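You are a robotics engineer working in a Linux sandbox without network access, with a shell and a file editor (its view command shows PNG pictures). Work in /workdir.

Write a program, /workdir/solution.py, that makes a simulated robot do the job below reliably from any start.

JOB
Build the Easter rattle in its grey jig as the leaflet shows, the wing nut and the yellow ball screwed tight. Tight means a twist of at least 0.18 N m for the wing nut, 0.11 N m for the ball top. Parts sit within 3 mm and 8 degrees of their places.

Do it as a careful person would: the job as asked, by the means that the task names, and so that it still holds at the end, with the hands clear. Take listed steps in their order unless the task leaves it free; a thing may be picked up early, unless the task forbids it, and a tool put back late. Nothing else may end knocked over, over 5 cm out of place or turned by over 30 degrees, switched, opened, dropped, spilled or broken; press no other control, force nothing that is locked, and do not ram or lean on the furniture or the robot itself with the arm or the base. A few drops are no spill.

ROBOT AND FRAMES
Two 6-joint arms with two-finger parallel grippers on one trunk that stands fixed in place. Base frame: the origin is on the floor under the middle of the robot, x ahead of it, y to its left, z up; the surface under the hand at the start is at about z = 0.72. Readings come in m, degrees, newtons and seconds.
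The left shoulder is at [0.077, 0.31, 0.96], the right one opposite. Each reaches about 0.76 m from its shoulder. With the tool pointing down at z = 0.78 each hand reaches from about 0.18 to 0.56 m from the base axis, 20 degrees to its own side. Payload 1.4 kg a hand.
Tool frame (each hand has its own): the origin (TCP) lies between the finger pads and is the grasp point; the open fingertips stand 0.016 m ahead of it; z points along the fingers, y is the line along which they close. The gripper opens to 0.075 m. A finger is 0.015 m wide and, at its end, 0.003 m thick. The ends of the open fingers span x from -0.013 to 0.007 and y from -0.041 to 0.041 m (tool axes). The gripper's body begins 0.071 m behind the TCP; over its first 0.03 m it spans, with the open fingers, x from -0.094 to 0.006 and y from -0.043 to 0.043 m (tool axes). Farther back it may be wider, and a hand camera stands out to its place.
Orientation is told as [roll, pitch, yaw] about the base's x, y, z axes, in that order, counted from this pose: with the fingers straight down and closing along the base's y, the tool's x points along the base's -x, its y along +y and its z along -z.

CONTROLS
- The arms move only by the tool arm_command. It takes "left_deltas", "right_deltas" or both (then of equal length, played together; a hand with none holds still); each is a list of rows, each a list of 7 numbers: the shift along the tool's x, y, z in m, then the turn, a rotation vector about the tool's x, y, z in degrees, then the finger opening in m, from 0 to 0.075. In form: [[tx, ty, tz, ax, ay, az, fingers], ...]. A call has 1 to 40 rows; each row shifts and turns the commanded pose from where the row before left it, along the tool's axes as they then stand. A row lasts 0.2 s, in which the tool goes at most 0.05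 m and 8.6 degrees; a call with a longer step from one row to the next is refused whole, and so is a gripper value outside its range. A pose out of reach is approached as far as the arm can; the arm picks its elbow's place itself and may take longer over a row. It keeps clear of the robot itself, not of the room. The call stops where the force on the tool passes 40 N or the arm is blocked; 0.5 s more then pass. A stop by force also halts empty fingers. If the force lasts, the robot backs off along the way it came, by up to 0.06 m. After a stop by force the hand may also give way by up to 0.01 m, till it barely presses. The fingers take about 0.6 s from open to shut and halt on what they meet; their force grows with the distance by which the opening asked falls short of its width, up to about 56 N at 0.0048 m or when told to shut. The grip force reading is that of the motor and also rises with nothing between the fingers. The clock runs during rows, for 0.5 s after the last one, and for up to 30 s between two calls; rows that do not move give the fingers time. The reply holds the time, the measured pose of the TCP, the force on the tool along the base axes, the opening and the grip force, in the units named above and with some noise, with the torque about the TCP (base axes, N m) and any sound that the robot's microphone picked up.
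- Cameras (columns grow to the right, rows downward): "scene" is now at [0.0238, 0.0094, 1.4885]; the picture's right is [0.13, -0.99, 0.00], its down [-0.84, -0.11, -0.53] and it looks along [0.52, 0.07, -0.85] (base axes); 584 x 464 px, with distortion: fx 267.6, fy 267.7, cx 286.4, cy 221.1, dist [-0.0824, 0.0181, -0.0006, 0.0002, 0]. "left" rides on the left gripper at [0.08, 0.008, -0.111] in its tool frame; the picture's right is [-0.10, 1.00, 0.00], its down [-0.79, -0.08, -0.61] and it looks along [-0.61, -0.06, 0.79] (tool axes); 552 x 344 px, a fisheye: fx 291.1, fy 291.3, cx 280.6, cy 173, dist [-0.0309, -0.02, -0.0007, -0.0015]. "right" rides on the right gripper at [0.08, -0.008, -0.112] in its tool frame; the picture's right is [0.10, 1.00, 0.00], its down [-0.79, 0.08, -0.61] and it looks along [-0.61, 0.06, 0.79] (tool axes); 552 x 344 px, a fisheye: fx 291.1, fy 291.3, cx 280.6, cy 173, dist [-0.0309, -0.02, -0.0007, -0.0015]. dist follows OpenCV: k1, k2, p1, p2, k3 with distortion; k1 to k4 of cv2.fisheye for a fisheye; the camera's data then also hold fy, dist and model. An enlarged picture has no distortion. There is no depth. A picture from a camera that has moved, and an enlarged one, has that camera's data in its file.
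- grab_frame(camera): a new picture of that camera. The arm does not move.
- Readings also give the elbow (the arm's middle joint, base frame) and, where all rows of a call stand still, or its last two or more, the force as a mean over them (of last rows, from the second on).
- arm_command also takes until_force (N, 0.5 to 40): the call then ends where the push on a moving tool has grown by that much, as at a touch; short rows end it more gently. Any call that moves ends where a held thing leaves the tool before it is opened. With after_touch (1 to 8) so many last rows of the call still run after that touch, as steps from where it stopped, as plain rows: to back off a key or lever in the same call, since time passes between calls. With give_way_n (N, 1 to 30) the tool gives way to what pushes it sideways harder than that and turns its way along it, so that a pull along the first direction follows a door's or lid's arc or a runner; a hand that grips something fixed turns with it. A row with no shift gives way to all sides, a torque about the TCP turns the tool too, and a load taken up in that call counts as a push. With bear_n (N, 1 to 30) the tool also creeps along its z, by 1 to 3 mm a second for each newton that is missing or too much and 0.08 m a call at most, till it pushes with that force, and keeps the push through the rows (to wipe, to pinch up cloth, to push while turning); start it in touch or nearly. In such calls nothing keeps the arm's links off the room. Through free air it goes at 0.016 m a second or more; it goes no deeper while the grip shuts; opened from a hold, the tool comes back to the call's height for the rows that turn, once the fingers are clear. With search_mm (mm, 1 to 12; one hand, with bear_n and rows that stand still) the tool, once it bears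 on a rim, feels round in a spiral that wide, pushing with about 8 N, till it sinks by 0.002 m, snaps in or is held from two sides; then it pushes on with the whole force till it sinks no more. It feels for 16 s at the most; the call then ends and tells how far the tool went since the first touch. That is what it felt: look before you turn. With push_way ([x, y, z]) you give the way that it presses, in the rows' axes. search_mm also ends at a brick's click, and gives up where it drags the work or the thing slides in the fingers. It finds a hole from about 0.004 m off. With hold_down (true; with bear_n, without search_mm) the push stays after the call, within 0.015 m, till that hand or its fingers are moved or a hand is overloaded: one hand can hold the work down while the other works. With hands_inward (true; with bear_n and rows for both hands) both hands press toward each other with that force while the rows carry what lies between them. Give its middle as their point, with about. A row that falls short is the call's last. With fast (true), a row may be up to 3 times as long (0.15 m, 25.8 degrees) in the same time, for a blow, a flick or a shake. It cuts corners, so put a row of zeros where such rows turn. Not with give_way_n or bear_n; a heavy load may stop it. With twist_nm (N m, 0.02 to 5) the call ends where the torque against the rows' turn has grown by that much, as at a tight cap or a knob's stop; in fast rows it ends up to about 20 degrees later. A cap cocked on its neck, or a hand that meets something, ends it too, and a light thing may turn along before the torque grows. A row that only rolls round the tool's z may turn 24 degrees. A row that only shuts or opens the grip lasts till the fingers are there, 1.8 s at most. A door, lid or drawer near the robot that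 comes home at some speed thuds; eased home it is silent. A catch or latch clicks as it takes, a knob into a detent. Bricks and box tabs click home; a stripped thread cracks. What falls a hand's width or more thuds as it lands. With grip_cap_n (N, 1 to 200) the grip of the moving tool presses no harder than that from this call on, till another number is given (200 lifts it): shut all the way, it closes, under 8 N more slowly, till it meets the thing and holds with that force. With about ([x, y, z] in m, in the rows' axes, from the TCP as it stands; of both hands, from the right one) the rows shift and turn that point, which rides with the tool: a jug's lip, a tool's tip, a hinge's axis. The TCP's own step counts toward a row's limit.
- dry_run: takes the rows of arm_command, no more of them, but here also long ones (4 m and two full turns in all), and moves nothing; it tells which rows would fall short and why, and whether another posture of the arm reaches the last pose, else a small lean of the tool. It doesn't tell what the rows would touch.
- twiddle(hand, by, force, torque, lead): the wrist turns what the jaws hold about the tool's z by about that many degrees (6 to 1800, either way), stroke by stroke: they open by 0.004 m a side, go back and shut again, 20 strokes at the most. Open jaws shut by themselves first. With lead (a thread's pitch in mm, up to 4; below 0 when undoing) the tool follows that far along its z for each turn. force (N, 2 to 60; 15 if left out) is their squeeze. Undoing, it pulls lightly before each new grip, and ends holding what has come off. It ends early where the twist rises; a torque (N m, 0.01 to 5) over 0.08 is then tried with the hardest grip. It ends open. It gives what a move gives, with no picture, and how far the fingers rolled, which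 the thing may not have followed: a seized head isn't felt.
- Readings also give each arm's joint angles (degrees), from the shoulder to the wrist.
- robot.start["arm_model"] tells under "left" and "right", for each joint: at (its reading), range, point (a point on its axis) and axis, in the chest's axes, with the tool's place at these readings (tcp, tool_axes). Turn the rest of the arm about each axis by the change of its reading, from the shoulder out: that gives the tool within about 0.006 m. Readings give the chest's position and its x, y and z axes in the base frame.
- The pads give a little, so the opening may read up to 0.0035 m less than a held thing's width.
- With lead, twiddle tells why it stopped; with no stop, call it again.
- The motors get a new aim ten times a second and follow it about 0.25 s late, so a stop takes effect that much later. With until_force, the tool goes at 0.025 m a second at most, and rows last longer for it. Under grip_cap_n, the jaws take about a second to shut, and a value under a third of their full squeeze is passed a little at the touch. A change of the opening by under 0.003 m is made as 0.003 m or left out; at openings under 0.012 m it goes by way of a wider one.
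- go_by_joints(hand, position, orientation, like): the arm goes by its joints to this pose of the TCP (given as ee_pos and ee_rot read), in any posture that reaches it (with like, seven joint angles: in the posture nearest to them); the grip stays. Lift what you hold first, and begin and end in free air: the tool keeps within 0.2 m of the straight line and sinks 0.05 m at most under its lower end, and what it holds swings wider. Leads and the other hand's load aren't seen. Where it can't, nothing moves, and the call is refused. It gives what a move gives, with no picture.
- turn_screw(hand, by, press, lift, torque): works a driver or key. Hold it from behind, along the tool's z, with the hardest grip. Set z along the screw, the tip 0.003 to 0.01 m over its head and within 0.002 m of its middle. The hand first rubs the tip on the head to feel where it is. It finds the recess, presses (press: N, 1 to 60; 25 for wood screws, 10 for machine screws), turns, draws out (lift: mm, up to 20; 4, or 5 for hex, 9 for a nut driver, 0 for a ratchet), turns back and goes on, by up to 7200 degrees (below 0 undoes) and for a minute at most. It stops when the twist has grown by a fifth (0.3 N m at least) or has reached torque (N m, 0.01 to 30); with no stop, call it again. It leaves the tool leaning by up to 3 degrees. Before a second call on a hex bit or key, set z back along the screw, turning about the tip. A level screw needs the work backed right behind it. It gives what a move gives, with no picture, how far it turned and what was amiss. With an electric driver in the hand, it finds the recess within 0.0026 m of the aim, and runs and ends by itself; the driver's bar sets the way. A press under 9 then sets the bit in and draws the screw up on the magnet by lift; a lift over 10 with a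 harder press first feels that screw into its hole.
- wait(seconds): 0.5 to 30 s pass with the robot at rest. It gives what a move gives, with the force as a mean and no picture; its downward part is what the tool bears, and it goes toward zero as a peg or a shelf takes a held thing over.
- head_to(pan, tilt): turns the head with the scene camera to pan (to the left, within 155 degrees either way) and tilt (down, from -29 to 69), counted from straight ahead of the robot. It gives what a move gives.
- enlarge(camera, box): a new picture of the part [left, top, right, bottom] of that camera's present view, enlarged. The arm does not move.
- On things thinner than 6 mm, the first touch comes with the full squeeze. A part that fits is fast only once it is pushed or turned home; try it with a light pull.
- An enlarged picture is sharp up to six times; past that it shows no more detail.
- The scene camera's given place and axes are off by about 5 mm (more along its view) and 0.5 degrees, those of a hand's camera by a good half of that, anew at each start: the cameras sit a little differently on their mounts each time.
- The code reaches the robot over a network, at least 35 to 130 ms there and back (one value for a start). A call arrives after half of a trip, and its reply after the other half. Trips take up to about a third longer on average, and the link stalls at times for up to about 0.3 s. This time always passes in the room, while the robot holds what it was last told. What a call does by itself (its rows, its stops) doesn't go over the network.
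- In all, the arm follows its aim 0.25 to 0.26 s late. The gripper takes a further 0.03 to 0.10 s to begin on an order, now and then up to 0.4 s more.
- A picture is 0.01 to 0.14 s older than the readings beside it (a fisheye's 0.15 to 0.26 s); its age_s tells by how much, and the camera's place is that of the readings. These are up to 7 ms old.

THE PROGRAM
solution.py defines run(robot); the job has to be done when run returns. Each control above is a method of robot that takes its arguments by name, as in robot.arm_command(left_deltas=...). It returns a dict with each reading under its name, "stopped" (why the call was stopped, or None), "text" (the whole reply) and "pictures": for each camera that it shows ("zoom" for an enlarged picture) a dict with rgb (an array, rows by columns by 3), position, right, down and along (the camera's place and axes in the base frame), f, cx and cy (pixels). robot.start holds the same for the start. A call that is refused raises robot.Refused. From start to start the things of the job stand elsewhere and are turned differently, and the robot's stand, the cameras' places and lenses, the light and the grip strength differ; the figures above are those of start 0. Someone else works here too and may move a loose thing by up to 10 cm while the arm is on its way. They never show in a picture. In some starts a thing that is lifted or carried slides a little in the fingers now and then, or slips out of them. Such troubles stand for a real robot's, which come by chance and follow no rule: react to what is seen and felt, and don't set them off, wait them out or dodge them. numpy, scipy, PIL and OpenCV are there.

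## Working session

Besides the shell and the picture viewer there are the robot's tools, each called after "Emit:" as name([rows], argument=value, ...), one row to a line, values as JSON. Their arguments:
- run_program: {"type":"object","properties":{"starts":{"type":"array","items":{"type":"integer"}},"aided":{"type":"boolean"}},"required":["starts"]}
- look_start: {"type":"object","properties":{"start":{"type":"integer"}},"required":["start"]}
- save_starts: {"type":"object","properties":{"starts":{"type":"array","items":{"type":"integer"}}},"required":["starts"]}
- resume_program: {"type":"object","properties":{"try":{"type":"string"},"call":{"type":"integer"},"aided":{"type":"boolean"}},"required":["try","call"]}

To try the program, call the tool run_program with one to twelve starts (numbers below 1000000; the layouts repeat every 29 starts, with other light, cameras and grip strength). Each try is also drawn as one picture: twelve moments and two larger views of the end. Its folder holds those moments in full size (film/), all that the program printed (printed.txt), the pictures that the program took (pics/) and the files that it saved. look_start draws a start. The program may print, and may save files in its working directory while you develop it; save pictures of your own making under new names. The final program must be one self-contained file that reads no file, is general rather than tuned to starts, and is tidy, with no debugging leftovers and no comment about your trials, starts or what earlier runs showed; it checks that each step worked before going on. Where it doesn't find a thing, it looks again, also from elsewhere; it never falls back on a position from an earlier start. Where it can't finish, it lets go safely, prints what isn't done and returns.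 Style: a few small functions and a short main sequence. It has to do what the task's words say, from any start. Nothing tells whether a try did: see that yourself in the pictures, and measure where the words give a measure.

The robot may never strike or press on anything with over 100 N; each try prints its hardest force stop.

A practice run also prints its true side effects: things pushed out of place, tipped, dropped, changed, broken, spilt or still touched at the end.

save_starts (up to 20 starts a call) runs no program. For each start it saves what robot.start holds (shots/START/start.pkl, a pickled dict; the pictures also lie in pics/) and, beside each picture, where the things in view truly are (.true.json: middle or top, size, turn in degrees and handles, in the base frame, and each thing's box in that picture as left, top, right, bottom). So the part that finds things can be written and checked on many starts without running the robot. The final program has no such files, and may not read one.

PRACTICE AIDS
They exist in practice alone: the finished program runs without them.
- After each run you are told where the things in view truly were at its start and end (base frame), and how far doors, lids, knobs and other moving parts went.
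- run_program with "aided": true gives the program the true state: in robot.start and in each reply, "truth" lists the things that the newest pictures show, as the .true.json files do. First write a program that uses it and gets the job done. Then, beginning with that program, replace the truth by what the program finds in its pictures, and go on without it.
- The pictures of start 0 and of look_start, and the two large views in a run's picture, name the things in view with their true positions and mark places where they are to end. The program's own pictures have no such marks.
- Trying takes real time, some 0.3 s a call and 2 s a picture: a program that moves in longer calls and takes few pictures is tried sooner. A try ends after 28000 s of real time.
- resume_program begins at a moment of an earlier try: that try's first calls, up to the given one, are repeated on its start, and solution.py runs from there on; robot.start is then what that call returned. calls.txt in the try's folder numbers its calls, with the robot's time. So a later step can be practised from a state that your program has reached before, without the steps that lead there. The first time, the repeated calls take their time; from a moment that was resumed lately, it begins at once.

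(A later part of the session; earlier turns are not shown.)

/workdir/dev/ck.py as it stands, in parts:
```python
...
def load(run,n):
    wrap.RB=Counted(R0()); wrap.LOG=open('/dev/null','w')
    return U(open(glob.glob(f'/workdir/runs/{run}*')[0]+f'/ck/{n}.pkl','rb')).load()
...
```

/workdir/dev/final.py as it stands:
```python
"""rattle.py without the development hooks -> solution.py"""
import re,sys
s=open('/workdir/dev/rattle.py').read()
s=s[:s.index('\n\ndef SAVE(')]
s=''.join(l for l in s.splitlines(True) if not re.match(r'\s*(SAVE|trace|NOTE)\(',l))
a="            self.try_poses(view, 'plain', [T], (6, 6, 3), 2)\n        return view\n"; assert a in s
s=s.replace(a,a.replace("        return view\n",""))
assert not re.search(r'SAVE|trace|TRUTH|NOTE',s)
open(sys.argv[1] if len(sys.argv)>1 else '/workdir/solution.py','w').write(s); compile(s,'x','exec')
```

View /tmp/m.png

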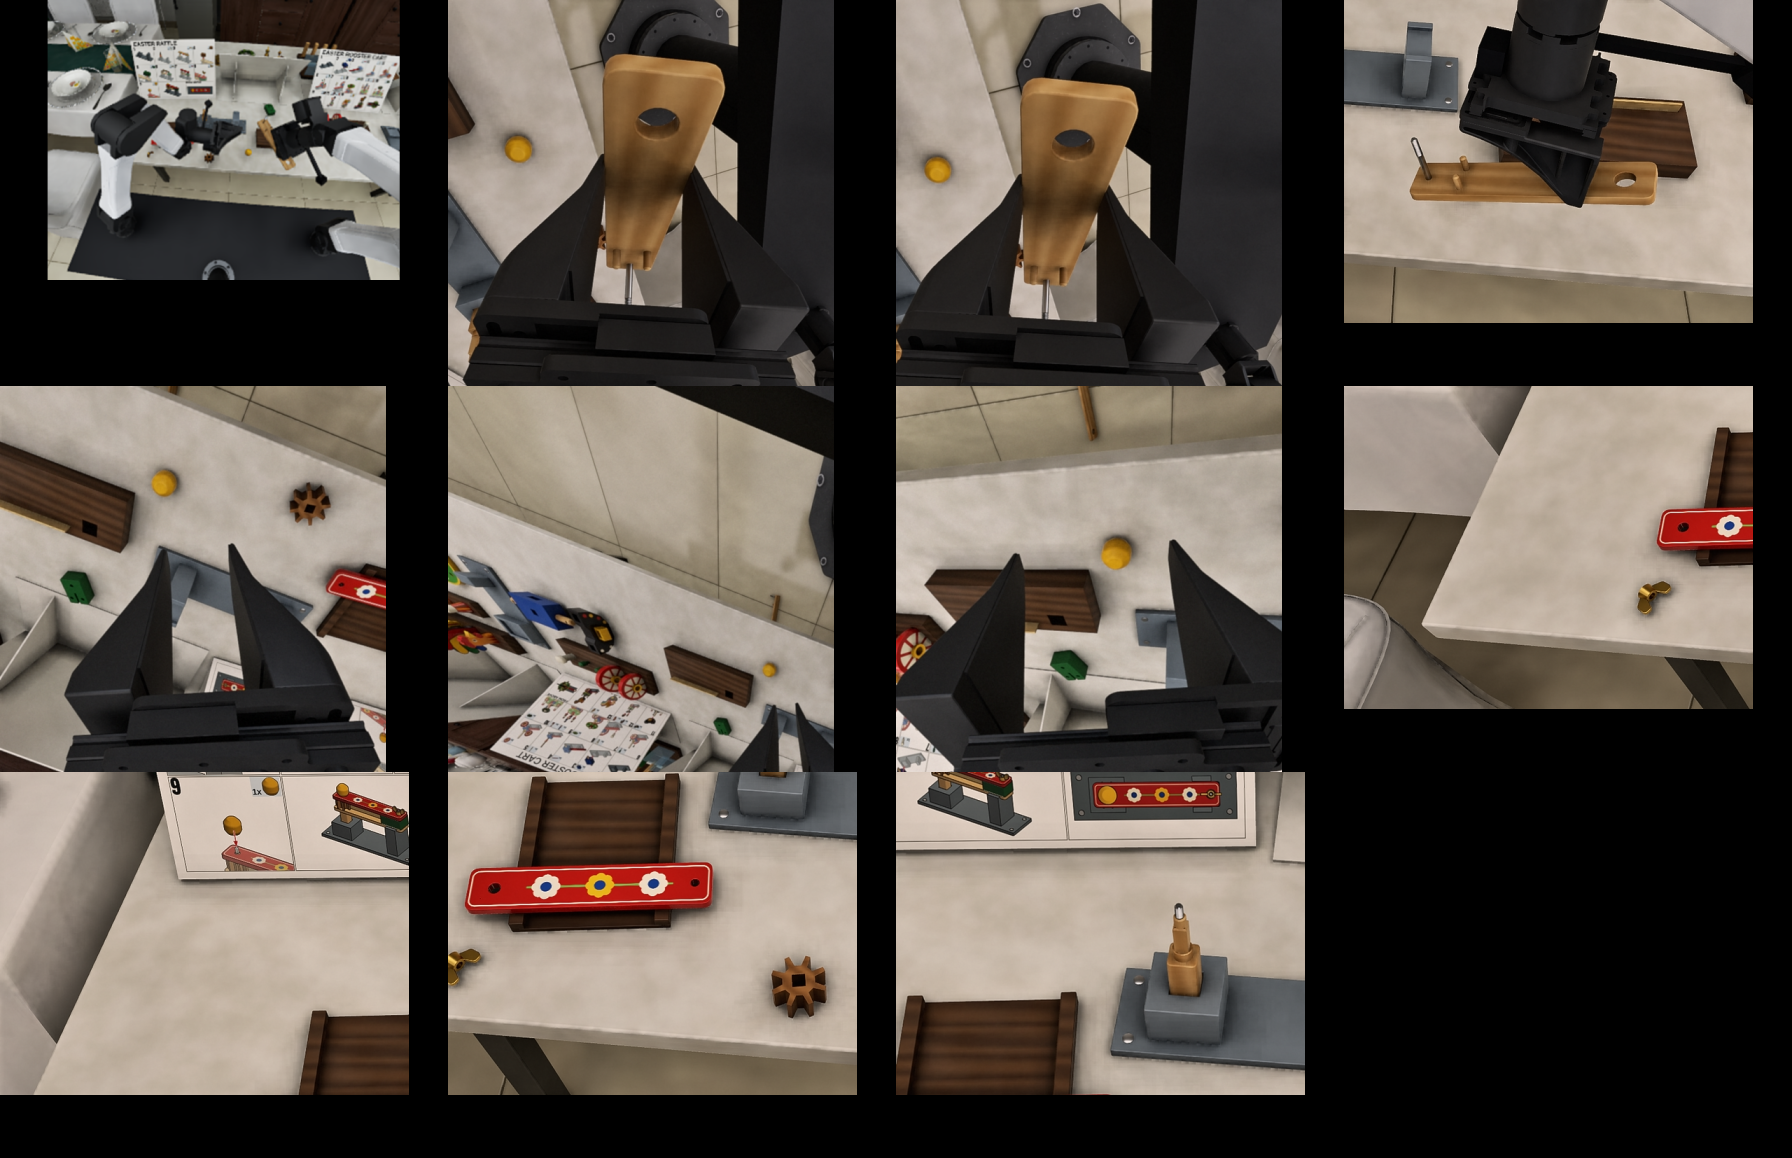

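```bash
cd /workdir/runs/038_start16/pics; for n in 234 236 238 256 258 259 275 277; do python - <<E
import json,numpy as np
j=json.load(open('${n}_zoom.json'))
print($n,{k:(np.round(v,3).tolist() if isinstance(v,(list,float)) else v) for k,v in j.items()})
E
done; cat /workdir/src/d_arm.py
```

```text
234 {'position': [0.219, -0.332, 1.065], 'right': [-0.576, 0.765, 0.287], 'down': [0.422, -0.023, 0.906], 'along': [0.7, 0.644, -0.309], 'f': 413.3, 'cx': 277.1, 'cy': 277.0, 'age_s': 0.22}
236 {'position': [0.228, -0.302, 1.023], 'right': [-0.592, 0.749, 0.299], 'down': [0.425, -0.026, 0.905], 'along': [0.685, 0.662, -0.302], 'f': 504.6, 'cx': 249.4, 'cy': 369.3, 'age_s': 0.196}
238 {'position': [0.204, -0.258, 1.014], 'right': [-0.539, 0.842, 0.007], 'down': [0.294, 0.18, 0.939], 'along': [0.79, 0.508, -0.345], 'f': 474.8, 'cx': 244.3, 'cy': 353.5, 'age_s': 0.219}
256 {'position': [0.308, -0.229, 1.086], 'right': [-0.943, 0.245, 0.225], 'down': [0.331, 0.745, 0.578], 'along': [-0.026, 0.62, -0.784], 'f': 411.6, 'cx': 274.8, 'cy': 280.5, 'age_s': 0.209}
258 {'position': [0.31, -0.227, 1.084], 'right': [-0.943, 0.24, 0.229], 'down': [0.33, 0.749, 0.574], 'along': [-0.034, 0.617, -0.786], 'f': 396.5, 'cx': 229.6, 'cy': 307.0, 'age_s': 0.205}
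259 {'position': [0.026, 0.006, 1.49], 'right': [0.076, -0.997, 0.0], 'down': [-0.835, -0.064, -0.547], 'along': [0.545, 0.042, -0.837], 'f': 1056.8, 'cx': 16.9, 'cy': 157.1, 'age_s': 0.048}
275 {'position': [0.239, -0.025, 1.074], 'right': [-0.254, 0.939, -0.23], 'down': [0.67, 0.343, 0.658], 'along': [0.697, 0.013, -0.716], 'f': 413.3, 'cx': 277.1, 'cy': 277.0, 'age_s': 0.2}
277 {'position': [0.24, -0.025, 1.071], 'right': [-0.247, 0.939, -0.24], 'down': [0.67, 0.344, 0.658], 'along': [0.7, 0.002, -0.714], 'f': 223.7, 'cx': 479.5, 'cy': 479.5, 'age_s': 0.21}


# ---------------------------------------------------------------- the arms

WRIST_FRICTION = 0.06  # N m


def tool_reading(reply, name):
    return pose(reply[name + '_ee_pos'], Rotation.from_euler('xyz', reply[name + '_ee_rot'], True).as_matrix() @ DOWN)


def camera_pose(picture):
    return pose(picture['position'], rot(rotvec(np.c_[picture['right'], picture['down'], picture['along']])))


def enlarged(robot, name, camera, points):
    """An enlarged picture of the part of a camera's view that holds these points."""
    lens, P = camera.lens, apply(inv(camera.T), points)
    off_axis = np.arctan2(norm(P[:, :2], axis=1), P[:, 2])[:, None]
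    r = off_axis if lens['model'] == 'fisheye' else np.tan(off_axis.clip(0, 1))
    uv = lens['f'] * unit(P[:, :2]) * r * (1 + lens['dist'][0] * r ** 2 + lens['dist'][1] * r ** 4) + (lens['cx'], lens['cy'])
    size = np.array(lens['rgb'].shape[1::-1])
    lo = uv.min(0).clip(0, size - 60)
    hi = uv.max(0).clip(lo + 60, size)
    return robot.enlarge(camera=name, box=[int(v) for v in (*lo, *hi)])['pictures']['zoom']


def rows_along(aim, poses, opening, stride=0.04):
    """Rows, rounded as the robot rounds them, that lead from the aim through the poses; and the aim at their end."""
    rows = []
    for T in poses:
        d = twist(inv(aim) @ T)
        count = max(int(np.ceil(max(norm(d[:3]) / stride, np.degrees(norm(d[3:])) / 8.2))), 1)
        for left in range(count, 0, -1):
            d = twist(inv(aim) @ T) / left
            shift, turn = d[:3].round(4), np.degrees(d[3:]).round(2)
            rows.append([*shift.tolist(), *turn.tolist(), opening])
            aim = aim @ pose(shift, rot(np.radians(turn)))
    return rows, aim


class Arm:
    """An arm: `aim` is the commanded pose, `read` the reading, and `tool` the believed true pose.

    Its errors are six joint offsets, six joints' give under gravity, and a shift and turn of its base.
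    """

    def __init__(self, robot, name, belief):
        self.robot, self.name, self.side, self.belief = robot, name, SIDES[name], belief
        self.errors, self.opening = np.zeros(16), 0.075
        self.held = self.grasp = self.source = None
        self.reply = robot.start
        self.mount = inv(tool_reading(robot.start, name)) @ camera_pose(robot.start['pictures'][name])
        self.camera = Body(None, self.mount, self)
        self.camera.lens = robot.start['pictures'][name]
        belief.enrol(self.camera, doubt(3.5, 0.3))
        belief.enrol(self, self.first_doubt())
        self.aim = self.read = tool_reading(robot.start, name)
        self.correct(0)

    def first_doubt(self):
        """The joints may be off by degrees, yet over the table the fingertips are off by millimetres only."""
        information = np.diag(np.r_[np.radians([1, 1, 1.3, 2, 2, 2, 0.01, 0.2, 0.3, 0.8, 0.8, 0.8]), [0.003] * 3, 0.005] ** -2)
        for x, y in ((0.35, 0), (0.35, 0.4), (0.52, 0.2)):
            self.read = pose([x, y * self.side, 0.8], ry(-25) @ DOWN)
            self.correct(0)
            shift = (adjoint(pose(-self.read[:3, 3])) @ self.motion())[:3]
            information += shift.T @ shift / 0.01 ** 2
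        return inv(information)

    @property
    def width(self):
        return self.reply[self.name + '_width']

    @property
    def torque(self):
        """The torque against a clockwise turn about the vertical, beyond the joints' own friction."""
        return self.reply[self.name + '_wrist_torque'][2] - WRIST_FRICTION

    @property
    def jaws(self):
        return Body(fingers(round(self.width * 1000, 1)), np.eye(4), self, 'fingers')

    @property
    def blinds(self):
        """What of the arm may stand between a camera and the work."""
        ends = apply(self.base, self.points[2:4])
        along = unit(ends[1] - ends[0])
        forearm = pose(ends[0], np.c_[self.axes[3], np.cross(along, self.axes[3]), along])
        return [Body(HAND, self.tool), Body(FOREARM_SHAPE, forearm)]

    @property
    def base(self):
        return pose(self.errors[12:15], rot([0, 0, self.errors[15]]))

    def loads(self, q):
        """The torque of the arm's weight on each joint."""
        T, points, axes = chain(self.side, q)
        places = [points[1], points[1:3].mean(0), points[2:4].mean(0), points[3], points[5], apply(T, [-0.03, 0, -0.1])]
        weights = np.outer([0, 1.4, 1.0, 0.4, 0.4, 0.8], [0, 0, -9.81])
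        return np.array([np.cross(places[j:] - points[j], weights[j:]).sum(0) @ axes[j] for j in range(6)])

    def correct(self, d):
        self.errors = self.errors + d
        q = joints(self.side, self.read)
        self.load = self.loads(q)
        T, self.points, self.axes = chain(self.side, q + self.errors[:6] + self.errors[6:12] * self.load)
        self.tool = self.base @ T @ inv(chain(self.side, q)[0]) @ self.read

    def motion(self):
        turns = np.c_[np.cross(self.points, self.axes), self.axes].T
        return np.c_[turns, turns * self.load, np.eye(6)[:, [0, 1, 2, 5]]]

    def reading_at(self, T):
        """What the arm will read when its tool truly is at T."""
        q = joints(self.side, inv(self.base) @ T)
        return chain(self.side, q - self.errors[:6] - self.errors[6:12] * self.loads(q))[0]

    def distrust(self, amount):
        self.belief.loosen(self, amount * np.diag(np.r_[np.radians([0.1] * 3 + [0.2] * 3), np.zeros(10)] ** 2))

    def note(self, read):
        """Take a new reading; the farther the arm went, the less its errors are known."""
        d = twist(inv(self.read) @ read)
        self.distrust(min(norm(d[:3]) / 0.15 + norm(d[3:]), 1.5) + 0.03)
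        self.read = read
        self.correct(0)

    def send(self, aims, stride=0.04):
        """Lead the aim through poses. Where the robot stops or falls short, it aims at where it has got to."""
        rows, aim = rows_along(self.aim, aims, self.opening, stride)
        rows.append([0] * 6 + [self.opening])
        for k in range(0, len(rows), 40):
            self.reply = self.robot.arm_command(**{self.name + '_deltas': rows[k:k + 40]})
            self.note(tool_reading(self.reply, self.name))
            if self.reply['stopped'] or 'out of reach' in self.reply['text']:
                aim = self.read
                break
        self.aim = aim
        if self.reply['stopped']:
            raise Trouble(f"the {self.name} arm was stopped: {self.reply['stopped']}")

    def follow(self, poses, stride=0.04):
        self.send([self.reading_at(T) for T in poses], stride)

    def go(self, T, stride=0.02):
        """Go in a straight line."""
        d = twist(inv(self.tool) @ T)
        count = int(norm(d[:3]) / 0.02) + 1
        self.follow([self.tool @ untwist(d * k / count) for k in range(1, count + 1)], stride)

    def settle(self, T, within=0.001):
        """Work off what the joints' friction has left of the way to T, unless something bears the hand."""
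        lead = np.zeros(3)
        for _ in range(4):
            error = (T - self.tool)[:3, 3]
            if self.reply[self.name + '_ft_force'][2] > 4:
                error[2] = 0
            if norm(error) < within:
                break
            lead = (lead + 0.7 * error).clip(-0.007, 0.007)
            self.follow([pose(lead) @ T])

    def relax(self):
        """Stop pushing sideways."""
        self.follow([up(-0.001) @ self.tool])

    def mean_torque(self):
        readings = []
        for _ in range(4):
            self.send([])
            readings.append(self.torque)
        return np.mean(readings)

    def set_jaws(self, opening):
        self.opening = float(np.clip(opening, 0, 0.075))
        self.send([])

    def riders(self):
        """Points on the hand and on what it holds, in the tool's frame."""
        points = thin(hand_points(75)[0], 0.015)
        return np.r_[points, apply(self.held.local, thin(self.held.shape.cloud(0.002), 0.008))] if self.held else points

    def above(self, T, points):
        """T, raised toward the safe height as far as the arm reaches."""
        need = max(SAFE_HEIGHT - apply(T, points)[:, 2].min(), 0)
        raised = pose(np.outer(np.linspace(0, need, 12), [0, 0, 1])) @ T
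        return raised[max(np.cumprod(slack(self.side, raised) > -3).sum() - 1, 0)]

    def travel(self, T, ground):
        """Rise, swing over everything on the table, and come down to T."""
        points = self.riders()
        start, end = self.above(self.tool, points), self.above(T, points)
        a, b = joints(self.side, start), joints(self.side, end)
        share = np.linspace(0, 1, int(np.degrees(abs(b - a).max()) / 6) + 3)
        for tuck in np.radians([0, 15, 30, 45]):
            path = []
            for q in a + np.outer(share, b - a) + np.outer(np.sin(np.pi * share), [0, -0.6, 1, -0.4, 0, 0]) * tuck:
                while apply(chain(self.side, q)[0], points)[:, 2].min() < SAFE_HEIGHT - 0.001:
                    q[1] -= 0.02
                path.append(chain(self.side, q)[0])
            if ground.room(np.array(path), points, 2).min() > 0.01:
                break
        self.go(start)
        self.follow([*path[:1] * 2, *path, *path[-1:], end])
        lag = twist(inv(self.read) @ self.aim)
        if norm(lag[:3]) > 0.008 or norm(lag[3:]) > 0.03:
            self.aim = self.read
        self.go(T)

    def park(self, pan, ground):
        """Leave the work area and the head camera's view."""
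        R = rz(55 * self.side + pan / 2)
        T = pose([0.06, 0.3 * self.side, 0.97] + 0.25 * R[:, 0], R @ DOWN)
        if norm((self.tool - T)[:3, 3]) > 0.04:
            self.travel(T, ground)

    def view(self, points):
        """The hand camera's view of some points. A high force reading tells that a joint may still be sliding."""
        if norm(self.reply[self.name + '_ft_force']) > 5:
            self.send([])
        picture = enlarged(self.robot, self.name, self.camera, points)
        self.note(camera_pose(picture) @ inv(self.mount))
        return View([picture], self.camera)
```

```bash
cat /workdir/src/c_plan.py
```

```text
# ---------------------------------------------------------------- planning grasps

WORK_AREA = np.c_[oblong(-0.46, 0.58, -0.25, 0.2), np.zeros(4)]  # in the jig's frame
SAFE_HEIGHT = TABLE + 0.17
PAD = np.array([0.0025, 0, 0.012])  # the point of the finger pads that is laid on a grip point
STAND_OFF = 0.1  # from how far a hand reaches for what the other holds
MAKESHIFT = 4  # the cost of a grip that is good for carrying a part, but not for fitting it


class Ground:
    """Height maps of what stands on the table, widened for each class of hand points."""
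    CLEARANCES = ((2, 0.0008), (2, 0.003), (7, 0.005))  # sideways in mm, upward in m

    def __init__(self, frame, bodies):
        self.back = pose([0.6, 0.5, 0]) @ inv(frame)
        height = np.zeros((1400, 900), np.float32)
        for body in bodies:
            i, j, z = self.cells(self.back @ body.T, body.shape.cloud(0.0012))
            np.maximum.at(height, (i, j), np.float32(z))
        self.beds = cv2.erode(cv2.dilate(height, np.ones((5, 5))), np.ones((11, 11)))
        if bodies:  # the next workplace, and the leaflets behind the work
            height[1160:, 300:] = 0.14
            height = np.maximum(height, np.float32(np.clip((np.arange(900) - 650) * 0.004, 0, 0.3)))
        self.taken = height > 0
        self.maps = np.array([cv2.dilate(height, np.ones((2 * r + 1, 2 * r + 1))) + lift for r, lift in self.CLEARANCES])

    @staticmethod
    def cells(T, points):
        x, y, z = np.moveaxis(np.float32(T[..., :3, :3]) @ np.float32(points.T) + np.float32(T[..., :3, 3:]), -2, 0)
        return np.int32(x * 1000).clip(0, 1399), np.int32(y * 1000).clip(0, 899), z

    def room(self, T, points, classes):
        """The least height to spare under points that ride with each of the poses T."""
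        i, j, z = self.cells(self.back @ T, points)
        return (z - self.maps[classes, i, j]).min(-1)

    def bed(self, view, shape, T, lift, tip):
        """Lift a thing along the line of sight, and let it sink and tip (radians a step) until it rests."""
        R, centre = T[:3, :3], shape.cloud(0.004).mean(0)
        points = np.r_[shape.corners, shape.cloud(0.004)] - centre
        pixel, z = view.pixels(apply(T, centre)), apply(T, centre)[2] + lift
        for _ in range(4):
            i, j, height = self.cells(self.back @ pose(view.on_level(pixel, z), R), points)
            x, y, _ = R @ points.T
            rise, *turn = linprog([1, 0, 0], np.c_[-np.ones_like(x), -y, x], height - self.beds[i, j],
                                  bounds=[(None, None), (-tip, tip), (-tip, tip)]).x
            R, z = rot([*turn, 0]) @ R, z + rise
        return pose(view.on_level(pixel, z), R) @ pose(-centre)

    def elbow_room(self, T, points):
        """How far points that ride with the poses T keep from all things, the table's edges and the jig's shadow."""
        free = np.uint8(~self.taken)
        free[:185] = free[:, :280] = free[480:870, 500:] = 0
        return cv2.distanceTransform(free, cv2.DIST_L2, 3)[self.cells(self.back @ T, points)[:2]].min(-1) / 1000

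    def admits(self, tools, widths, extra):
        """Whether the hand is clear at each tool pose, with its jaws wider than the grip by extra (mm)."""
        clear = np.zeros(len(tools), bool)
        for width in np.unique(widths):
            for k in np.array_split(np.flatnonzero(widths == width), len(tools) // 500 + 1):
                clear[k] = self.room(tools[k], *hand_points(min(width + extra, 75))) > 0
        return clear


def sure_grips(name):
    """Where to grip a part for fitting it: (a point in mm, the direction of closing in degrees, cost)."""
    faces = [((x, 0, z), 90, abs(x - 78) / 40 + max(z - 4, 0) / 5) for x in range(18, 160, 15) for z in (4, 5.7, 7.2)]
    return dict(
        handle=[((0, 0, z), a, cost) for z, cost in ((36, 1), (50, 0), (58, 0.2), (92, 1.5)) for a in (0, 90)],
        plain=faces + [((164, 0, 36), a, MAKESHIFT) for a in range(0, 180, 15)],
        cog=[((0, 0, z), a, z / 20) for z in (10, 15, 19) for a in np.arange(22.5, 180, 45)],
        block=[((x, 0, z), 90, abs(x - 148) / 20 + z / 20) for x in (136, 148, 160) for z in (12, 18)]
        + [((148, 0, z), 0, 2 + z / 20) for z in (12, 18)],
        reed=[((x, 0, z), 90, abs(x) / 30 + z / 20) for x in (-45, -30, -15, 0, 15) for z in (12, 17)],
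        painted=faces,
        nut=[((0, 0, 12), 0, 0), ((0, 0, 10), 0, 0.2), ((0, 0, 8), 90, 1)],
        ball=[((0, 0, z), a, z / 10 - 1.1) for z in (11, 16) for a in range(0, 180, 15)])[name]


def jaws_round(name, frame, pitches, radius):
    """Tool poses that close on a part along a frame's x axis, and the part's width (mm) within a radius of that axis."""
    near = apply(inv(frame), SHAPES[name].cloud(0.001))
    span = near[norm(near[:, 1:], axis=1) < radius, 0]
    R = np.concatenate([frame[:3, :3] @ rz(-90) @ ry(pitches) @ flip for flip in rz([0, 180])])
    return pose(apply(frame, [(span.min() + span.max()) / 2, 0, 0]) - R @ PAD, R), round(np.ptp(span) * 1000)


def all_grips(name):
    """Sets of (tool poses, width, cost): the sure grips, and makeshift ones from all sides however the part lies."""
    for point, direction, cost in sure_grips(name):
        yield *jaws_round(name, pose(np.divide(point, 1000), rz(direction)), np.arange(0, 360, 5), 0.005), cost
    shape = SHAPES[name]
    ways = ([0], range(0, 180, 15), (-25, 0, 25)) if shape.length < 0.1 else ((-0.04, 0.04), [90], [0])
    for attitude, shift, direction, slant in itertools.product(ATTITUDES[name] if name != 'handle' else [], *ways):
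        lying = resting(shape, attitude, np.array([shift, 0]), 0)
        x, _, z = apply(lying, shape.cloud(0.002)).T
        top = z[abs(x) < 0.01].max()
        frame = pose([0, 0, max(top - 0.009, 0)], rz(direction) @ ry(slant))
        tools, width = jaws_round(name, inv(lying) @ frame, np.arange(130, 235, 5), 0.011)
        if width < 64:
            tools = lying @ tools
            tools[:, 2, 3] += (min(0.2 * top, 0.002) - lowest(tools, fingers(width + 6))).clip(0)
            yield inv(lying) @ tools, width, MAKESHIFT + 2 * abs(np.sin(np.radians(2 * direction))) + abs(slant) / 12


@functools.lru_cache(None)
def grasps(name):
    """All tool poses in a part's frame that grip it, with their widths in mm and their costs."""
    clear = [(T, width, cost) for tools, width, cost in all_grips(name) for T in tools if holds(name, T, width)]
    return [np.array(column) for column in zip(*clear)]


def holds(name, tool, width):
    """Whether a grasp lays both pads on a part and keeps the hand off the rest of it."""
    x, y, z = apply(inv(tool), SHAPES[name].cloud(0.002)).T * 1000
    in_palm = (z < -55) & (x < 13) & (x > -102) & (abs(y) < 50) | (norm([x - 87, y, z + 120], axis=0) < 30)
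    in_finger = (abs(y) > width / 2 + 2.5) & (abs(y) < width / 2 + 30) & (z < 17) & (x < 8) & (x > z - 23)
    between = y[(z < 15) & (x < 7) & (x > z - 21)]
    return not (in_palm | in_finger).any() and len(between) > 0 and np.ptp(between) > width / 2


def strain(side, tools):
    """A cost for tool poses that lean far, look level or near a joint limit; infinite out of reach or at the trunk."""
    spare = slack(side, tools)
    lean = np.degrees(np.arccos(-tools[..., 2, 2].clip(-1, 1)))
    backward = np.degrees(np.arcsin(tools[..., 2, 0].clip(0, 1)))
    sight = np.degrees(np.arcsin(tools[..., 2, :3] @ [0.53, 0, -0.84]))
    cost = ((lean - 15) / 30) ** 2 + backward / 20 + np.maximum(20 - sight, 0) / 8
    cost += np.maximum(20 - spare, 0) ** 2 / 80 + np.maximum(8 - spare, 0)
    x, y, z = np.moveaxis(tools[..., :3, :] @ WRIST, -1, 0)
    return np.where((spare > 0) & (lean < 97) & ((x > 0.21) | (abs(y) > 0.17) | (z > 0.93)), cost, np.inf)


def grasp_costs(side, name, poses, ground, among=None):
    """The cost of each grasp for holding a part at all these poses; the first is where the jaws work."""
    tools, widths, _ = grasps(name)
    cost = np.full(len(tools), np.inf)
    k = np.flatnonzero((poses[0] @ tools)[:, 2, 2] < -0.17 if among is None else among)
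    cost[k] = np.max([strain(side, T @ tools[k]) for T in poses], axis=0)
    checks = [(poses[0], 6, np.inf), (poses[0], 1, np.inf), *[(T, 16, np.inf) for T in poses[2:]], (poses[0], 12, 1.5)]
    for T, extra, penalty in checks:
        k = np.flatnonzero(np.isfinite(cost))
        cost[k[~ground.admits(T @ tools[k], widths[k], extra)]] += penalty
    return cost


def stopovers(part, jig, ground):
    """Free poses on the table at which a part can be set down, and their costs. Small parts right themselves."""
    shape, count, turns = part.shape, 8000, [UPRIGHT]
    if part.T[2, 2] < 0.8:
        turns += [*ATTITUDES[part.name][:3], *[rx(a) for a in (10, 20, 30) if shape.size < 0.1]]
    turn = RANDOM.integers(len(turns), size=count)
    rests = np.array([resting(shape, R, np.zeros(2), 0) for R in turns])
    places = RANDOM.uniform([-0.4, -0.21, 0], [0.54, 0.1, 0], (count, 3))
    spots = jig @ pose(places, rz(RANDOM.uniform(0, 360, count))) @ rests[turn]
    room = ground.elbow_room(spots, thin(shape.cloud(0.002), 0.012))
    keep = np.flatnonzero(room > 0.012)[:1500]
    return spots[keep], 3 * np.exp(-room[keep] / 0.03) + 2 * np.arccos(spots[keep, 2, 2].clip(-1, 1))


def cheapest(options):
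    return min(options, key=lambda option: option[0])


def shortlist(cost, spread):
    """Some of the grasps that are within a spread of the cheapest."""
    return np.argsort(cost + spread * RANDOM.random(len(cost)))[:min(np.isfinite(cost).sum(), 25)]


def best_stopover(part, jig, ground, fetch, deliver):
    """The cheapest (cost, side, grasp, pose) for setting a part down between a grasp of fetch and one of deliver."""
    tools, widths, own = grasps(part.name)
    spots, total = stopovers(part, jig, ground)
    bare, ups = Ground(jig, []), (inv(jig) @ spots)[:, 2].round(4)

    def options(costs):
        """For each spot the best cost, side and grasp. A skew grip is no good for tipping the part."""
        best = np.tile([np.inf, 0, 0], (len(spots), 1))
        for upward, (side, cost) in itertools.product(np.unique(ups, axis=0), costs.items()):
            cost = cost + 10 * (own - MAKESHIFT).clip(0) * (1 - upward[:3] @ part.T[2, :3])
            rows, k = np.flatnonzero((ups == upward).all(1)), np.flatnonzero(np.isfinite(cost))
            at = spots[rows[0]] @ tools[k]
            cost[k[(at[:, 2, 2] > -0.17) | ~bare.admits(at, widths[k], 12)]] = np.inf
            k = shortlist(cost, 2)
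            if len(k):
                at = spots[rows, None] @ tools[k]
                sums = cost[k] + np.maximum(strain(side, at), strain(side, up(0.04) @ at))
                found = np.c_[sums.min(1), np.full(len(rows), side), k[sums.argmin(1)]]
                best[rows] = np.where(found[:, :1] < best[rows, :1], found, best[rows])
        return best

    first, second = options(fetch), options(deliver)
    total = total + first[:, 0] + np.minimum(second[:, 0], 30)
    for n in np.argsort(total)[:np.isfinite(total).sum()]:
        k = np.int32([first[n, 2], second[n, 2]] if np.isfinite(second[n, 0]) else [first[n, 2]])
        if ground.admits(spots[n] @ tools[k], widths[k], 14).all():
            return total[n], int(first[n, 1]), k[0], spots[n]
    return np.inf, 0, 0, None


def best_handover(name, jig, fetch, deliver):
    """The cheapest (cost, side, grasp, pose, second grasp) for passing a part to the other hand in the air."""
    tools, widths, _ = grasps(name)
    places, turns = RANDOM.uniform([-0.15, -0.2, 0.2], [0.3, -0.08, 0.3], (6000, 3)), RANDOM.normal(size=(6000, 4))
    spots = jig @ pose(places, Rotation.from_quat(turns).as_matrix()) @ pose(-SHAPES[name].middle)
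    spots = spots[lowest(spots, SHAPES[name]) > SAFE_HEIGHT]

    def holders(side, costs):
        """Some grasps, each with the hand's points and its cost at every spot; the hand keeps to its own side."""
        for k in shortlist(costs[side], 15):
            at = spots @ tools[k]
            cost = np.maximum(strain(side, at), strain(side, at @ up(-STAND_OFF))) + costs[side][k]
            yield k, cKDTree(apply(tools[k], hand_points(widths[k] + 24)[0])), np.where(side * at[:, 1, 2] < -0.2, cost, np.inf)

    ways = [(np.inf, 0, 0, None, 0)]
    for side in fetch:
        for (a, giver, first), (b, taker, second) in itertools.product(holders(side, fetch), holders(-side, deliver)):
            if not giver.count_neighbors(taker, 0.02):
                ways.append(((first + second).min(), side, a, spots[(first + second).argmin()], b))
    return cheapest(ways)
```

```bash
cd /workdir; cat > solution.py <<'E'
def run(robot):
    print(robot.start['text'])
E
```

```text
(no output)
```

Emit:
resume_program(try="038_start16", call=222)

```text
start 16: the program ran to its end; ended at 343 s after 0 calls; force stops 0; side effects: rattle lower is still touched; picture: runs/039_start16/film.png
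truly, at the start (base frame, m): rattle handle middle [0.52, -0.184, 0.789], turned -89.0 degrees; plain cheek middle [0.563, 0.234, 0.76], turned 130.0 degrees; cog wheel middle [0.402, 0.093, 0.732], turned -99.0 degrees; slotted end block middle [0.682, -0.21, 0.733], turned -160.0 degrees; wooden reed middle [0.531, -0.279, 0.753], turned -89.0 degrees; painted cheek middle [0.446, 0.259, 0.738], turned -83.0 degrees; wing nut middle [0.373, 0.351, 0.727], turned -28.0 degrees; ball top middle [0.419, -0.096, 0.734], turned -42.0 degrees; rattle parts block middle [0.501, -0.245, 0.735], turned -89.0 degrees; cheek rest middle [0.491, 0.264, 0.727], turned -83.0 degrees
truly, at the end (base frame, m): rattle handle middle [0.565, 0.12, 0.791], turned -91.0 degrees; plain cheek middle [0.321, -0.11, 0.971], turned 79.0 degrees; cog wheel middle [0.375, 0.077, 0.732], turned -81.0 degrees; slotted end block middle [0.682, -0.21, 0.733], turned -160.0 degrees; wooden reed middle [0.531, -0.279, 0.753], turned -89.0 degrees; painted cheek middle [0.446, 0.259, 0.738], turned -83.0 degrees; wing nut middle [0.373, 0.351, 0.727], turned -28.0 degrees; ball top middle [0.419, -0.096, 0.734], turned -42.0 degrees; rattle parts block middle [0.501, -0.245, 0.735], turned -89.0 degrees
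time_s: 343.1
left_ee_pos: [0.1912, 0.508, 0.9659]
left_ee_rot: [1.8, -0.2, 55.8]
left_ft_force: [0.7, 0.4, -1.7]
left_wrist_torque: [-0.01, -0.04, 0.0]
left_width: 0.0277
left_grip_force: 0.0
left_joint angles: [-56.4, 3.7, 0.0, 103.9, 72.1, 91.8, -0.6]
left_elbow: [0.0812, 0.331, 1.2228]
right_ee_pos: [0.3024, -0.1503, 0.979]
right_ee_rot: [12.2, 2.2, 69.9]
right_ft_force: [4.3, 2.0, 2.1]
right_wrist_torque: [0.0, -0.06, -0.02]
right_width: 0.0391
right_grip_force: 53.2
right_joint angles: [32.3, 19.0, 0.0, 84.0, 86.3, 81.7, -38.1]
right_elbow: [0.15, -0.243, 1.2099]
right hand out of reach, approached as far as the arm can: row 14 (row 14: joint 4 at its end (1 is at the shoulder); short by 0.006 m and 7.0 degrees)
right joints allow a turn about the tool's z of: [160.0, -80.0]
chest position: [-0.0001, 0.0002, 0.9601]
chest axes: [[1.0, 0.0, 0.0], [0.0, 1.0, 0.0], [0.0, 0.0, 1.0]]
head pan, tilt: [4.4, 56.9]
```

Emit:
resume_program(try="038_start16", call=223)

```text
start 16: the program ran to its end; ended at 344 s after 0 calls; force stops 0; side effects: rattle lower is still touched; picture: runs/040_start16/film.png
truly, at the start (base frame, m): rattle handle middle [0.52, -0.184, 0.789], turned -89.0 degrees; plain cheek middle [0.563, 0.234, 0.76], turned 130.0 degrees; cog wheel middle [0.402, 0.093, 0.732], turned -99.0 degrees; slotted end block middle [0.682, -0.21, 0.733], turned -160.0 degrees; wooden reed middle [0.531, -0.279, 0.753], turned -89.0 degrees; painted cheek middle [0.446, 0.259, 0.738], turned -83.0 degrees; wing nut middle [0.373, 0.351, 0.727], turned -28.0 degrees; ball top middle [0.419, -0.096, 0.734], turned -42.0 degrees; rattle parts block middle [0.501, -0.245, 0.735], turned -89.0 degrees; cheek rest middle [0.491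, 0.264, 0.727], turned -83.0 degrees
truly, at the end (base frame, m): rattle handle middle [0.565, 0.12, 0.791], turned -91.0 degrees; plain cheek middle [0.321, -0.109, 0.967], turned 79.0 degrees; cog wheel middle [0.375, 0.077, 0.732], turned -81.0 degrees; slotted end block middle [0.682, -0.21, 0.733], turned -160.0 degrees; wooden reed middle [0.531, -0.279, 0.753], turned -89.0 degrees; painted cheek middle [0.446, 0.259, 0.738], turned -83.0 degrees; wing nut middle [0.373, 0.351, 0.727], turned -28.0 degrees; ball top middle [0.419, -0.096, 0.734], turned -42.0 degrees; rattle parts block middle [0.501, -0.245, 0.735], turned -89.0 degrees
time_s: 343.9
left_ee_pos: [0.1912, 0.508, 0.9659]
left_ee_rot: [1.8, -0.2, 55.8]
left_ft_force: [0.7, 0.4, -1.7]
left_wrist_torque: [-0.01, -0.04, -0.01]
left_width: 0.0277
left_grip_force: 0.0
left_joint angles: [-56.4, 3.7, 0.0, 103.9, 72.1, 91.8, -0.6]
left_elbow: [0.0812, 0.331, 1.2228]
right_ee_pos: [0.3026, -0.1485, 0.9749]
right_ee_rot: [12.9, 2.7, 70.3]
right_ft_force: [-4.1, -3.2, -1.8]
right_wrist_torque: [0.04, -0.15, 0.0]
right_width: 0.0391
right_grip_force: 53.2
right_joint angles: [32.5, 20.0, 0.0, 83.8, 86.2, 81.5, -38.3]
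right_elbow: [0.153, -0.241, 1.2079]
right hand out of reach, approached as far as the arm can: row 1 (row 1: joint 4 at its end (1 is at the shoulder); short by 0.006 m and 2.0 degrees)
right joints allow a turn about the tool's z of: [160.0, -80.0]
chest position: [-0.0001, 0.0002, 0.9601]
chest axes: [[1.0, 0.0, 0.0], [0.0, 1.0, 0.0], [0.0, 0.0, 1.0]]
head pan, tilt: [4.4, 56.9]
```

```bash
cd /workdir; sed -n 78,175p src/a_geometry.py; python - <<'E'
import pickle
s=pickle.load(open('/workdir/shots/0/start.pkl','rb'))
for side in ('left','right'):
    m=s['arm_model'][side]
    print(side, m if not isinstance(m,dict) else {k:(v if k!='joints' else [(j['range']) for j in v]) for k,v in m.items()})
E
grep -h "out of reach" runs/03[3-6]_*/log.txt | sed -E 's/.*(left|right) hand out of reach[^:]*:/\1/' | cut -c1-150 | head -70
```

```text
def twist(T):
    return np.r_[T[:3, 3], rotvec(T[:3, :3])]


def untwist(d):
    return pose(d[:3], rot(d[3:]))


def adjoint(T):
    """Carries a small shift and turn from the frame T into the frame that T is given in."""
    R = T[:3, :3]
    return np.block([[R, np.cross(T[:3, 3], R.T).T], [np.zeros((3, 3)), R]])


def doubt(mm, degrees):
    """The covariance of a pose with these standard errors."""
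    return np.diag(np.r_[np.broadcast_to(mm, 3) / 1000, np.radians(np.broadcast_to(degrees, 3))] ** 2)


# ---------------------------------------------------------------- shapes (drawn in mm)

SIDEWAYS = np.array([[0, 0, 1], [1, 0, 0], [0, 1, 0]], float)
FACING = rx(90)


def circle(r, x=0, y=0, n=24):
    a = np.arange(n) * 2 * np.pi / n
    return np.c_[x + r * np.cos(a), y + r * np.sin(a)]


def oblong(x0, x1, y0, y1, r=0):
    if not r:
        return np.array([[x1, y1], [x0, y1], [x0, y0], [x1, y0]], float)
    arcs = circle(r, n=16)[np.add.outer(4 * np.arange(4), np.arange(5)) % 16]
    return (oblong(x0 + r, x1 - r, y0 + r, y1 - r)[:, None] + arcs).reshape(-1, 2)


def square(width, r=0):
    return oblong(-width / 2, width / 2, -width / 2, width / 2, r)


def loft(levels, hole=False, R=np.eye(3), rounding=0):
    """Edges, triangles and triangle signs of a body through (outline, height) levels."""
    a = np.array([np.c_[xy, np.full(len(xy), z)] for xy, z in levels]) @ R.T / 1000
    b = np.roll(a, -1, 1)
    sign = -1 if hole else 1
    side = sign * unit(np.cross(b[1:] - a[:-1], a[1:] - b[:-1]))
    cap = np.tile(R[:, 2], (1, a.shape[1], 1))
    faces = np.concatenate([-cap, side, cap])
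    edges = np.concatenate([np.stack([a, b, faces[:-1], faces[1:], (faces[:-1] + faces[1:]) * rounding / 1000], 2),
                            np.stack([a[:-1], a[1:], np.roll(side, 1, 1), side, 0 * side], 2)])
    tris = [np.stack([a[:-1], b[:-1], b[1:], side], 2), np.stack([a[:-1], b[1:], a[1:], side], 2)]
    signs = [np.ones(2 * side[..., 0].size)]
    for k, normal in ((0, -cap[0]), (-1, cap[0])):
        mid = np.tile(a[k].mean(0), (a.shape[1], 1))
        tris.append(np.stack([mid, a[k], b[k], normal], 1))
        signs.append(sign * np.sign(np.cross(a[k] - mid, b[k] - mid) @ R[:, 2]))
    return edges.reshape(-1, 5, 3), np.concatenate([t.reshape(-1, 4, 3) for t in tris]), np.concatenate(signs)


def prism(xy, z0, z1, **more):
    return loft([(xy, z0), (xy, z1)], **more)


def turned(profile, x=0, y=0, n=24):
    return loft([(circle(r, x, y, n), z) for r, z in profile])


def bore(r, x, y, depth):
    return prism(circle(r, x, y), 0, depth, hole=True)


def decal(xy, z):
    """A painted outline on an upward face."""
    edges = prism(xy, z - 1, z)[0][len(xy):2 * len(xy)]
    edges[:, 2] = 0
    return edges, np.zeros((0, 4, 3)), np.zeros(0)


class Shape:
    """Edges are (start, end, normal, normal, way from the axis of their rounding), triangles (three corners, normal)."""

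    def __init__(self, *lofts, creases=True):
        self.edges, self.tris, self.signs = (np.concatenate(x) for x in zip(*lofts))
        self.sharp = creases & ((self.edges[:, 2] * self.edges[:, 3]).sum(1) < 0.8)
        self.corners = self.edges[:, 0]
        self.middle = (self.corners.min(0) + self.corners.max(0)) / 2
        self.size, self.length = norm(np.ptp(self.corners, axis=0)), np.ptp(self.corners[:, 0])

    def placed(self, T):
        """Edges, triangles and signs in another frame."""
        edges, tris = self.edges @ T[:3, :3].T, self.tris @ T[:3, :3].T
        edges[:, :2] += T[:3, 3]
        tris[:, :3] += T[:3, 3]
        return edges, tris, self.signs

    @functools.lru_cache(None)
left {'at': [-30.79, 5.35, 0.0, 100.89, 73.39, 90.73, -30.72], 'range': [[-148.0, 173.0], [-88.0, 118.0], [0.0, 0.0], [2.0, 175.0], [-88.0, 88.0], [2.0, 178.0], [-118.0, 118.0]], 'point': [[0.06, 0.3, -0.0409], [0.0772, 0.3102, 0.0], [0.0772, 0.3102, 0.0], [0.0983, 0.3228, 0.2628], [0.3148, 0.4518, 0.2519], [0.3491, 0.4723, 0.1782], [0.3152, 0.4526, 0.1426]], 'axis': [[0.0, 0.0, -1.0], [-0.5119, 0.859, 0.0], [0.0, 0.0, 0.0], [-0.5119, 0.859, 0.0], [-0.5119, 0.859, 0.0], [0.859, 0.5119, 0.0064], [0.001, -0.0141, 0.9999]], 'slides': [False, False, False, False, False, False, False], 'tcp': [0.271, 0.4544, 0.0117], 'tool_axes': [[-1.0, -0.0014, 0.001], [-0.0013, 0.9999, 0.0141], [-0.001, 0.0141, -0.9999]]}
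right {'at': [28.77, 11.9, 0.0, 87.4, 80.94, 89.78, 28.7], 'range': [[-148.0, 173.0], [-88.0, 118.0], [0.0, 0.0], [2.0, 175.0], [-88.0, 88.0], [2.0, 178.0], [-118.0, 118.0]], 'point': [[0.06, -0.3, -0.0409], [0.0775, -0.2904, 0.0], [0.0775, -0.2904, 0.0], [0.1252, -0.2642, 0.2583], [0.3457, -0.1431, 0.278], [0.38, -0.1243, 0.2038], [0.3452, -0.1432, 0.1687]], 'axis': [[0.0, 0.0, 1.0], [-0.4813, 0.8766, 0.0], [0.0, 0.0, 0.0], [-0.4813, 0.8766, 0.0], [-0.4813, 0.8766, 0.0], [-0.8766, -0.4813, 0.0041], [-0.0054, 0.0014, -1.0]], 'slides': [False, False, False, False, False, False, False], 'tcp': [0.3005, -0.1431, 0.0379], 'tool_axes': [[-1.0, -0.0013, 0.0054], [-0.0013, 1.0, 0.0014], [-0.0054, 0.0014, -1.0]]}
right 'row 4 (row 4: the arm would meet the other arm; short by 0.012 m and 0.0 degrees)', "right joints allow a turn about the tool's z of": [0.0, -2
```

```bash
cd /workdir; cat dev/wrap.py; cat dev/solution_wrapper.py; cat dev/ck.py; cp dev/solution_v037.py solution.py
```

```text
"""dev wrapper: logging, overlays, checkpoints"""
import pickle,time,os,sys,traceback
import numpy as np,cv2
import rattle as r, dbg
from rattle import *
np.set_printoptions(precision=1,suppress=True,linewidth=220)
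LOG=None
class Counted:
    def __init__(s,robot,n=0): s._r=robot; s.n=n; s.start=robot.start; s.Refused=robot.Refused; s.truth={}; s.t=0
    def __getattr__(s,k):
        f=getattr(s._r,k)
        def g(**a):
            s.n+=1; x=f(**a); s.t=x.get('time_s',s.t)
            for t in (x.get('truth') or []): s.truth[t['name']]=t
            new={q:x[q] for q in x if q not in s.start and q not in ('truth','pictures')}
            if new: log('NEWKEY',new)
            s.last=x; return x
        return g
RB=None
def log(*a):
    global LOG
    if LOG is None: LOG=open('log.txt','a',buffering=1)
    print(f'[{RB.n} {RB.t:.0f}s]',*a,file=LOG)
def md(d): return np.r_[d[:3]*1000,np.degrees(d[3:])]
def trace(tag,*a): log(tag,*[md(x) if isinstance(x,np.ndarray) and x.shape==(6,) else round(x*1000,1) if isinstance(x,float) else x for x in a])
def trace2(tag,*a):
    trace(tag,*a)
    if 'TROUBLE' in tag: save(W,'trouble')
r.trace=trace2
TN=dict(nut='wing nut',ball='ball top',handle='rattle handle',plain='plain cheek',cog='cog wheel',block='slotted end block',reed='wooden reed',painted='painted cheek')
def TRUTH(n):
    t=RB.truth.get(TN[n]); return f"true {t['centre']} {t['yaw']} {t['tilt']}" if t else ''
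r.TRUTH=TRUTH
SC=[];DATA=[]
import atexit
def dump(): pickle.dump(DATA,open('data.pkl','wb'))
def NOTE(body,fits,best,seen):
    s,d,_=fits[best]
    if s: SC.append(f"{body.name}{'' if seen else '!'}{'*' if best else ''} {s:.2f}{f'({fits[0][0]:.2f})' if best else ''} {norm(d[:3])*1000:.1f}/{np.degrees(norm(d[3:])):.1f}")
r.NOTE=NOTE
_view=Arm.view
def view(self,points):
    v=_view(self,points); r._view=v
    os.makedirs('lk',exist_ok=True)
    with open(f'lk/{RB.n}.pkl','wb') as f: P(f).dump((W,self.side,cv2.imencode('.jpg',v.rgb,[1,96])[1].tobytes(),v.f,v.c))
    return v
Arm.view=view
_look=Workshop.measure
def look(self,v,names,bodies,handled):
    if not v.camera.arm: keep(0,v)
    SC.clear(); x=_look(self,v,names,bodies,handled)
    os.makedirs('ov',exist_ok=True)
    cv2.imwrite(f'ov/{RB.n:04d}.jpg',dbg.draw(v,[b for b in bodies if b.name]),[1,90])
    log('  look' if v.camera.arm else '  lookH',f'f{v.f:.0f}','; '.join(SC)); return x
def keep(side,v):
    os.makedirs('lk',exist_ok=True)
    with open(f'lk/{RB.n}.pkl','wb') as f: P(f).dump((W,side,cv2.imencode('.jpg',v.rgb,[1,96])[1].tobytes(),v.f,v.c))
_hv=Workshop.head_view
def head_view(self,*a):
    v=_hv(self,*a); keep(0,v); return v
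Workshop.head_view=head_view
Workshop.measure=look
_send=Arm.send
def send(self,aims,*a,**k):
    try: _send(self,aims,*a,**k)
    finally: logsend(self,aims)
def logsend(self,aims,k={}):
    n=self.name; R=self.reply; x=R['stopped'] or ' '.join(l[-110:] for l in R['text'].split('\n') if ': ' not in l[:28] and 'joints allow' not in l)
    lead=np.r_[(self.aim-self.read)[:3,3]*1000,np.degrees(rotvec(self.aim[:3,:3]@self.read[:3,:3].T))]
    log('  ',n[0],len(aims),'at',self.tool[:3,3]*1000,'lead',lead,'F',np.array(R[n+'_ft_force']),'M',np.array(R[n+'_wrist_torque'])*100,f"w{self.width*1000:.1f} g{R[n+'_grip_force']:.0f}",x or '',{k:v for k,v in k.items() if k!='rest'} or '',R.get('sound') or '')
    DATA.append((RB.n,self.side,self.aim,self.read,R[n+'_ft_force'],R[n+'_wrist_torque'],bool(self.held)))
Arm.send=send
for nm in ('scout','plan','pick','set_down','thread_on','screw','recover'):
    def mk(nm,f):
        def g(self,*a,**k):
            log('==',nm,*[x if isinstance(x,(str,int,np.integer)) else getattr(x,'name','') for x in a]); return f(self,*a,**k)
        return g
    if hasattr(Workshop,nm): setattr(Workshop,nm,mk(nm,getattr(Workshop,nm)))
_lr=Workshop.look_round
def look_round(self,arm,*a):
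    SC.clear(); x=_lr(self,arm,*a); v=r._view; os.makedirs('ov',exist_ok=True)
    cv2.imwrite(f'ov/{RB.n:04d}.jpg',dbg.draw(v,[*self.things.values(),arm.jaws]),[1,90])
    log('  round','; '.join(SC)); return x
Workshop.look_round=look_round
class P(pickle.Pickler):
    def persistent_id(s,o):
        if o is RB: return 'robot'
        if isinstance(o,np.ndarray) and o.dtype==np.uint8 and o.ndim==3: return o.shape
        if isinstance(o,Shape):
            for k,v in SHAPES.items():
                if v is o: return k
class U(pickle.Unpickler):
    def persistent_load(s,k): return RB if k=='robot' else np.zeros(k,np.uint8) if isinstance(k,tuple) else SHAPES[k]
def save(w,tag='',**extra):
    os.makedirs('ck',exist_ok=True)
    with open(f'ck/{RB.n}.pkl','wb') as f: P(f).dump((w,extra))
    log('CHECKPOINT',RB.n,tag)
def begin(robot,ck=None):
    global RB,W
    RB=Counted(robot,ck[1] if ck else 0)
    W,x=U(open(f'/workdir/runs/{ck[0]}/ck/{ck[1]}.pkl','rb')).load() if ck else (Workshop(RB),{})
    return W,x
r.SAVE=save

_sv=Workshop.survey
def survey(self):
    log('== survey'); SC.clear(); v=_sv(self); os.makedirs('ov',exist_ok=True)
    cv2.imwrite(f'ov/{RB.n:04d}.jpg',dbg.draw(v,list(self.things.values())),[1,90])
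    log('  look head','; '.join(SC),'missing',set(SHAPES)-set(self.things)); return v
Workshop.survey=survey
def main(robot,ck=None,most=8,steps=60,hook=None):
    w,x=begin(robot,ck); t0=time.time(); cls=r.Workshop
    def first(robot): r.Workshop=cls; return w
    r.MOST_MISHAPS,r.MOST_STEPS=most,steps
    try:
        if hook: hook(w,x)
        r.Workshop=first; r.run(RB)
    except Exception: log(traceback.format_exc()); print(traceback.format_exc()[-300:])
    print(f'real {time.time()-t0:.0f}s cpu {time.process_time():.0f}s'); dump()
import sys
sys.path.insert(0,'/workdir/dev')
from wrap import *
def run(robot): main(robot, most=4)
import wrap,glob,sys,pickle
from wrap import *
class R0: start=None; Refused=Exception
def load(run,n):
    wrap.RB=Counted(R0()); wrap.LOG=open('/dev/null','w')
    return U(open(glob.glob(f'/workdir/runs/{run}*')[0]+f'/ck/{n}.pkl','rb')).load()
def cks(run): return sorted(int(f.split('/')[-1][:-4]) for f in glob.glob(f'/workdir/runs/{run}*/ck/*.pkl'))
if __name__=='__main__':
  for run in sys.argv[1:]:
    for n in cks(run):
        w,x=load(run,n)
        for a in w.arms.values():
            if abs(a.read[1,3])<0.45: print(n,a.name[0],'tool-read',np.r_[(a.tool-a.read)[:3,3]*1000,np.degrees(rotvec(a.tool[:3,:3]@a.read[:3,:3].T))],'off',np.degrees(a.errors[:6]),'give',np.degrees(a.errors[7:11]),'base',a.errors[12:15]*1000,round(np.degrees(a.errors[15]),1),'cam',md(twist(inv(a.mount)@a.camera.local)),'jig',w.things['jig'].T[:3,3]*1000)
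def lk(run,n):
    """state before look n, the arm, and the view"""
    wrap.RB=Counted(R0()); wrap.LOG=open('/dev/null','w')
    w,side,jpg,f,c=U(open(glob.glob(f'/workdir/runs/{run}*')[0]+f'/lk/{n}.pkl','rb')).load()
    a=w.arms[side]; return w,a,View([dict(rgb=cv2.imdecode(np.frombuffer(jpg,np.uint8),1),f=f,cx=c[0],cy=c[1])],a.camera)
```

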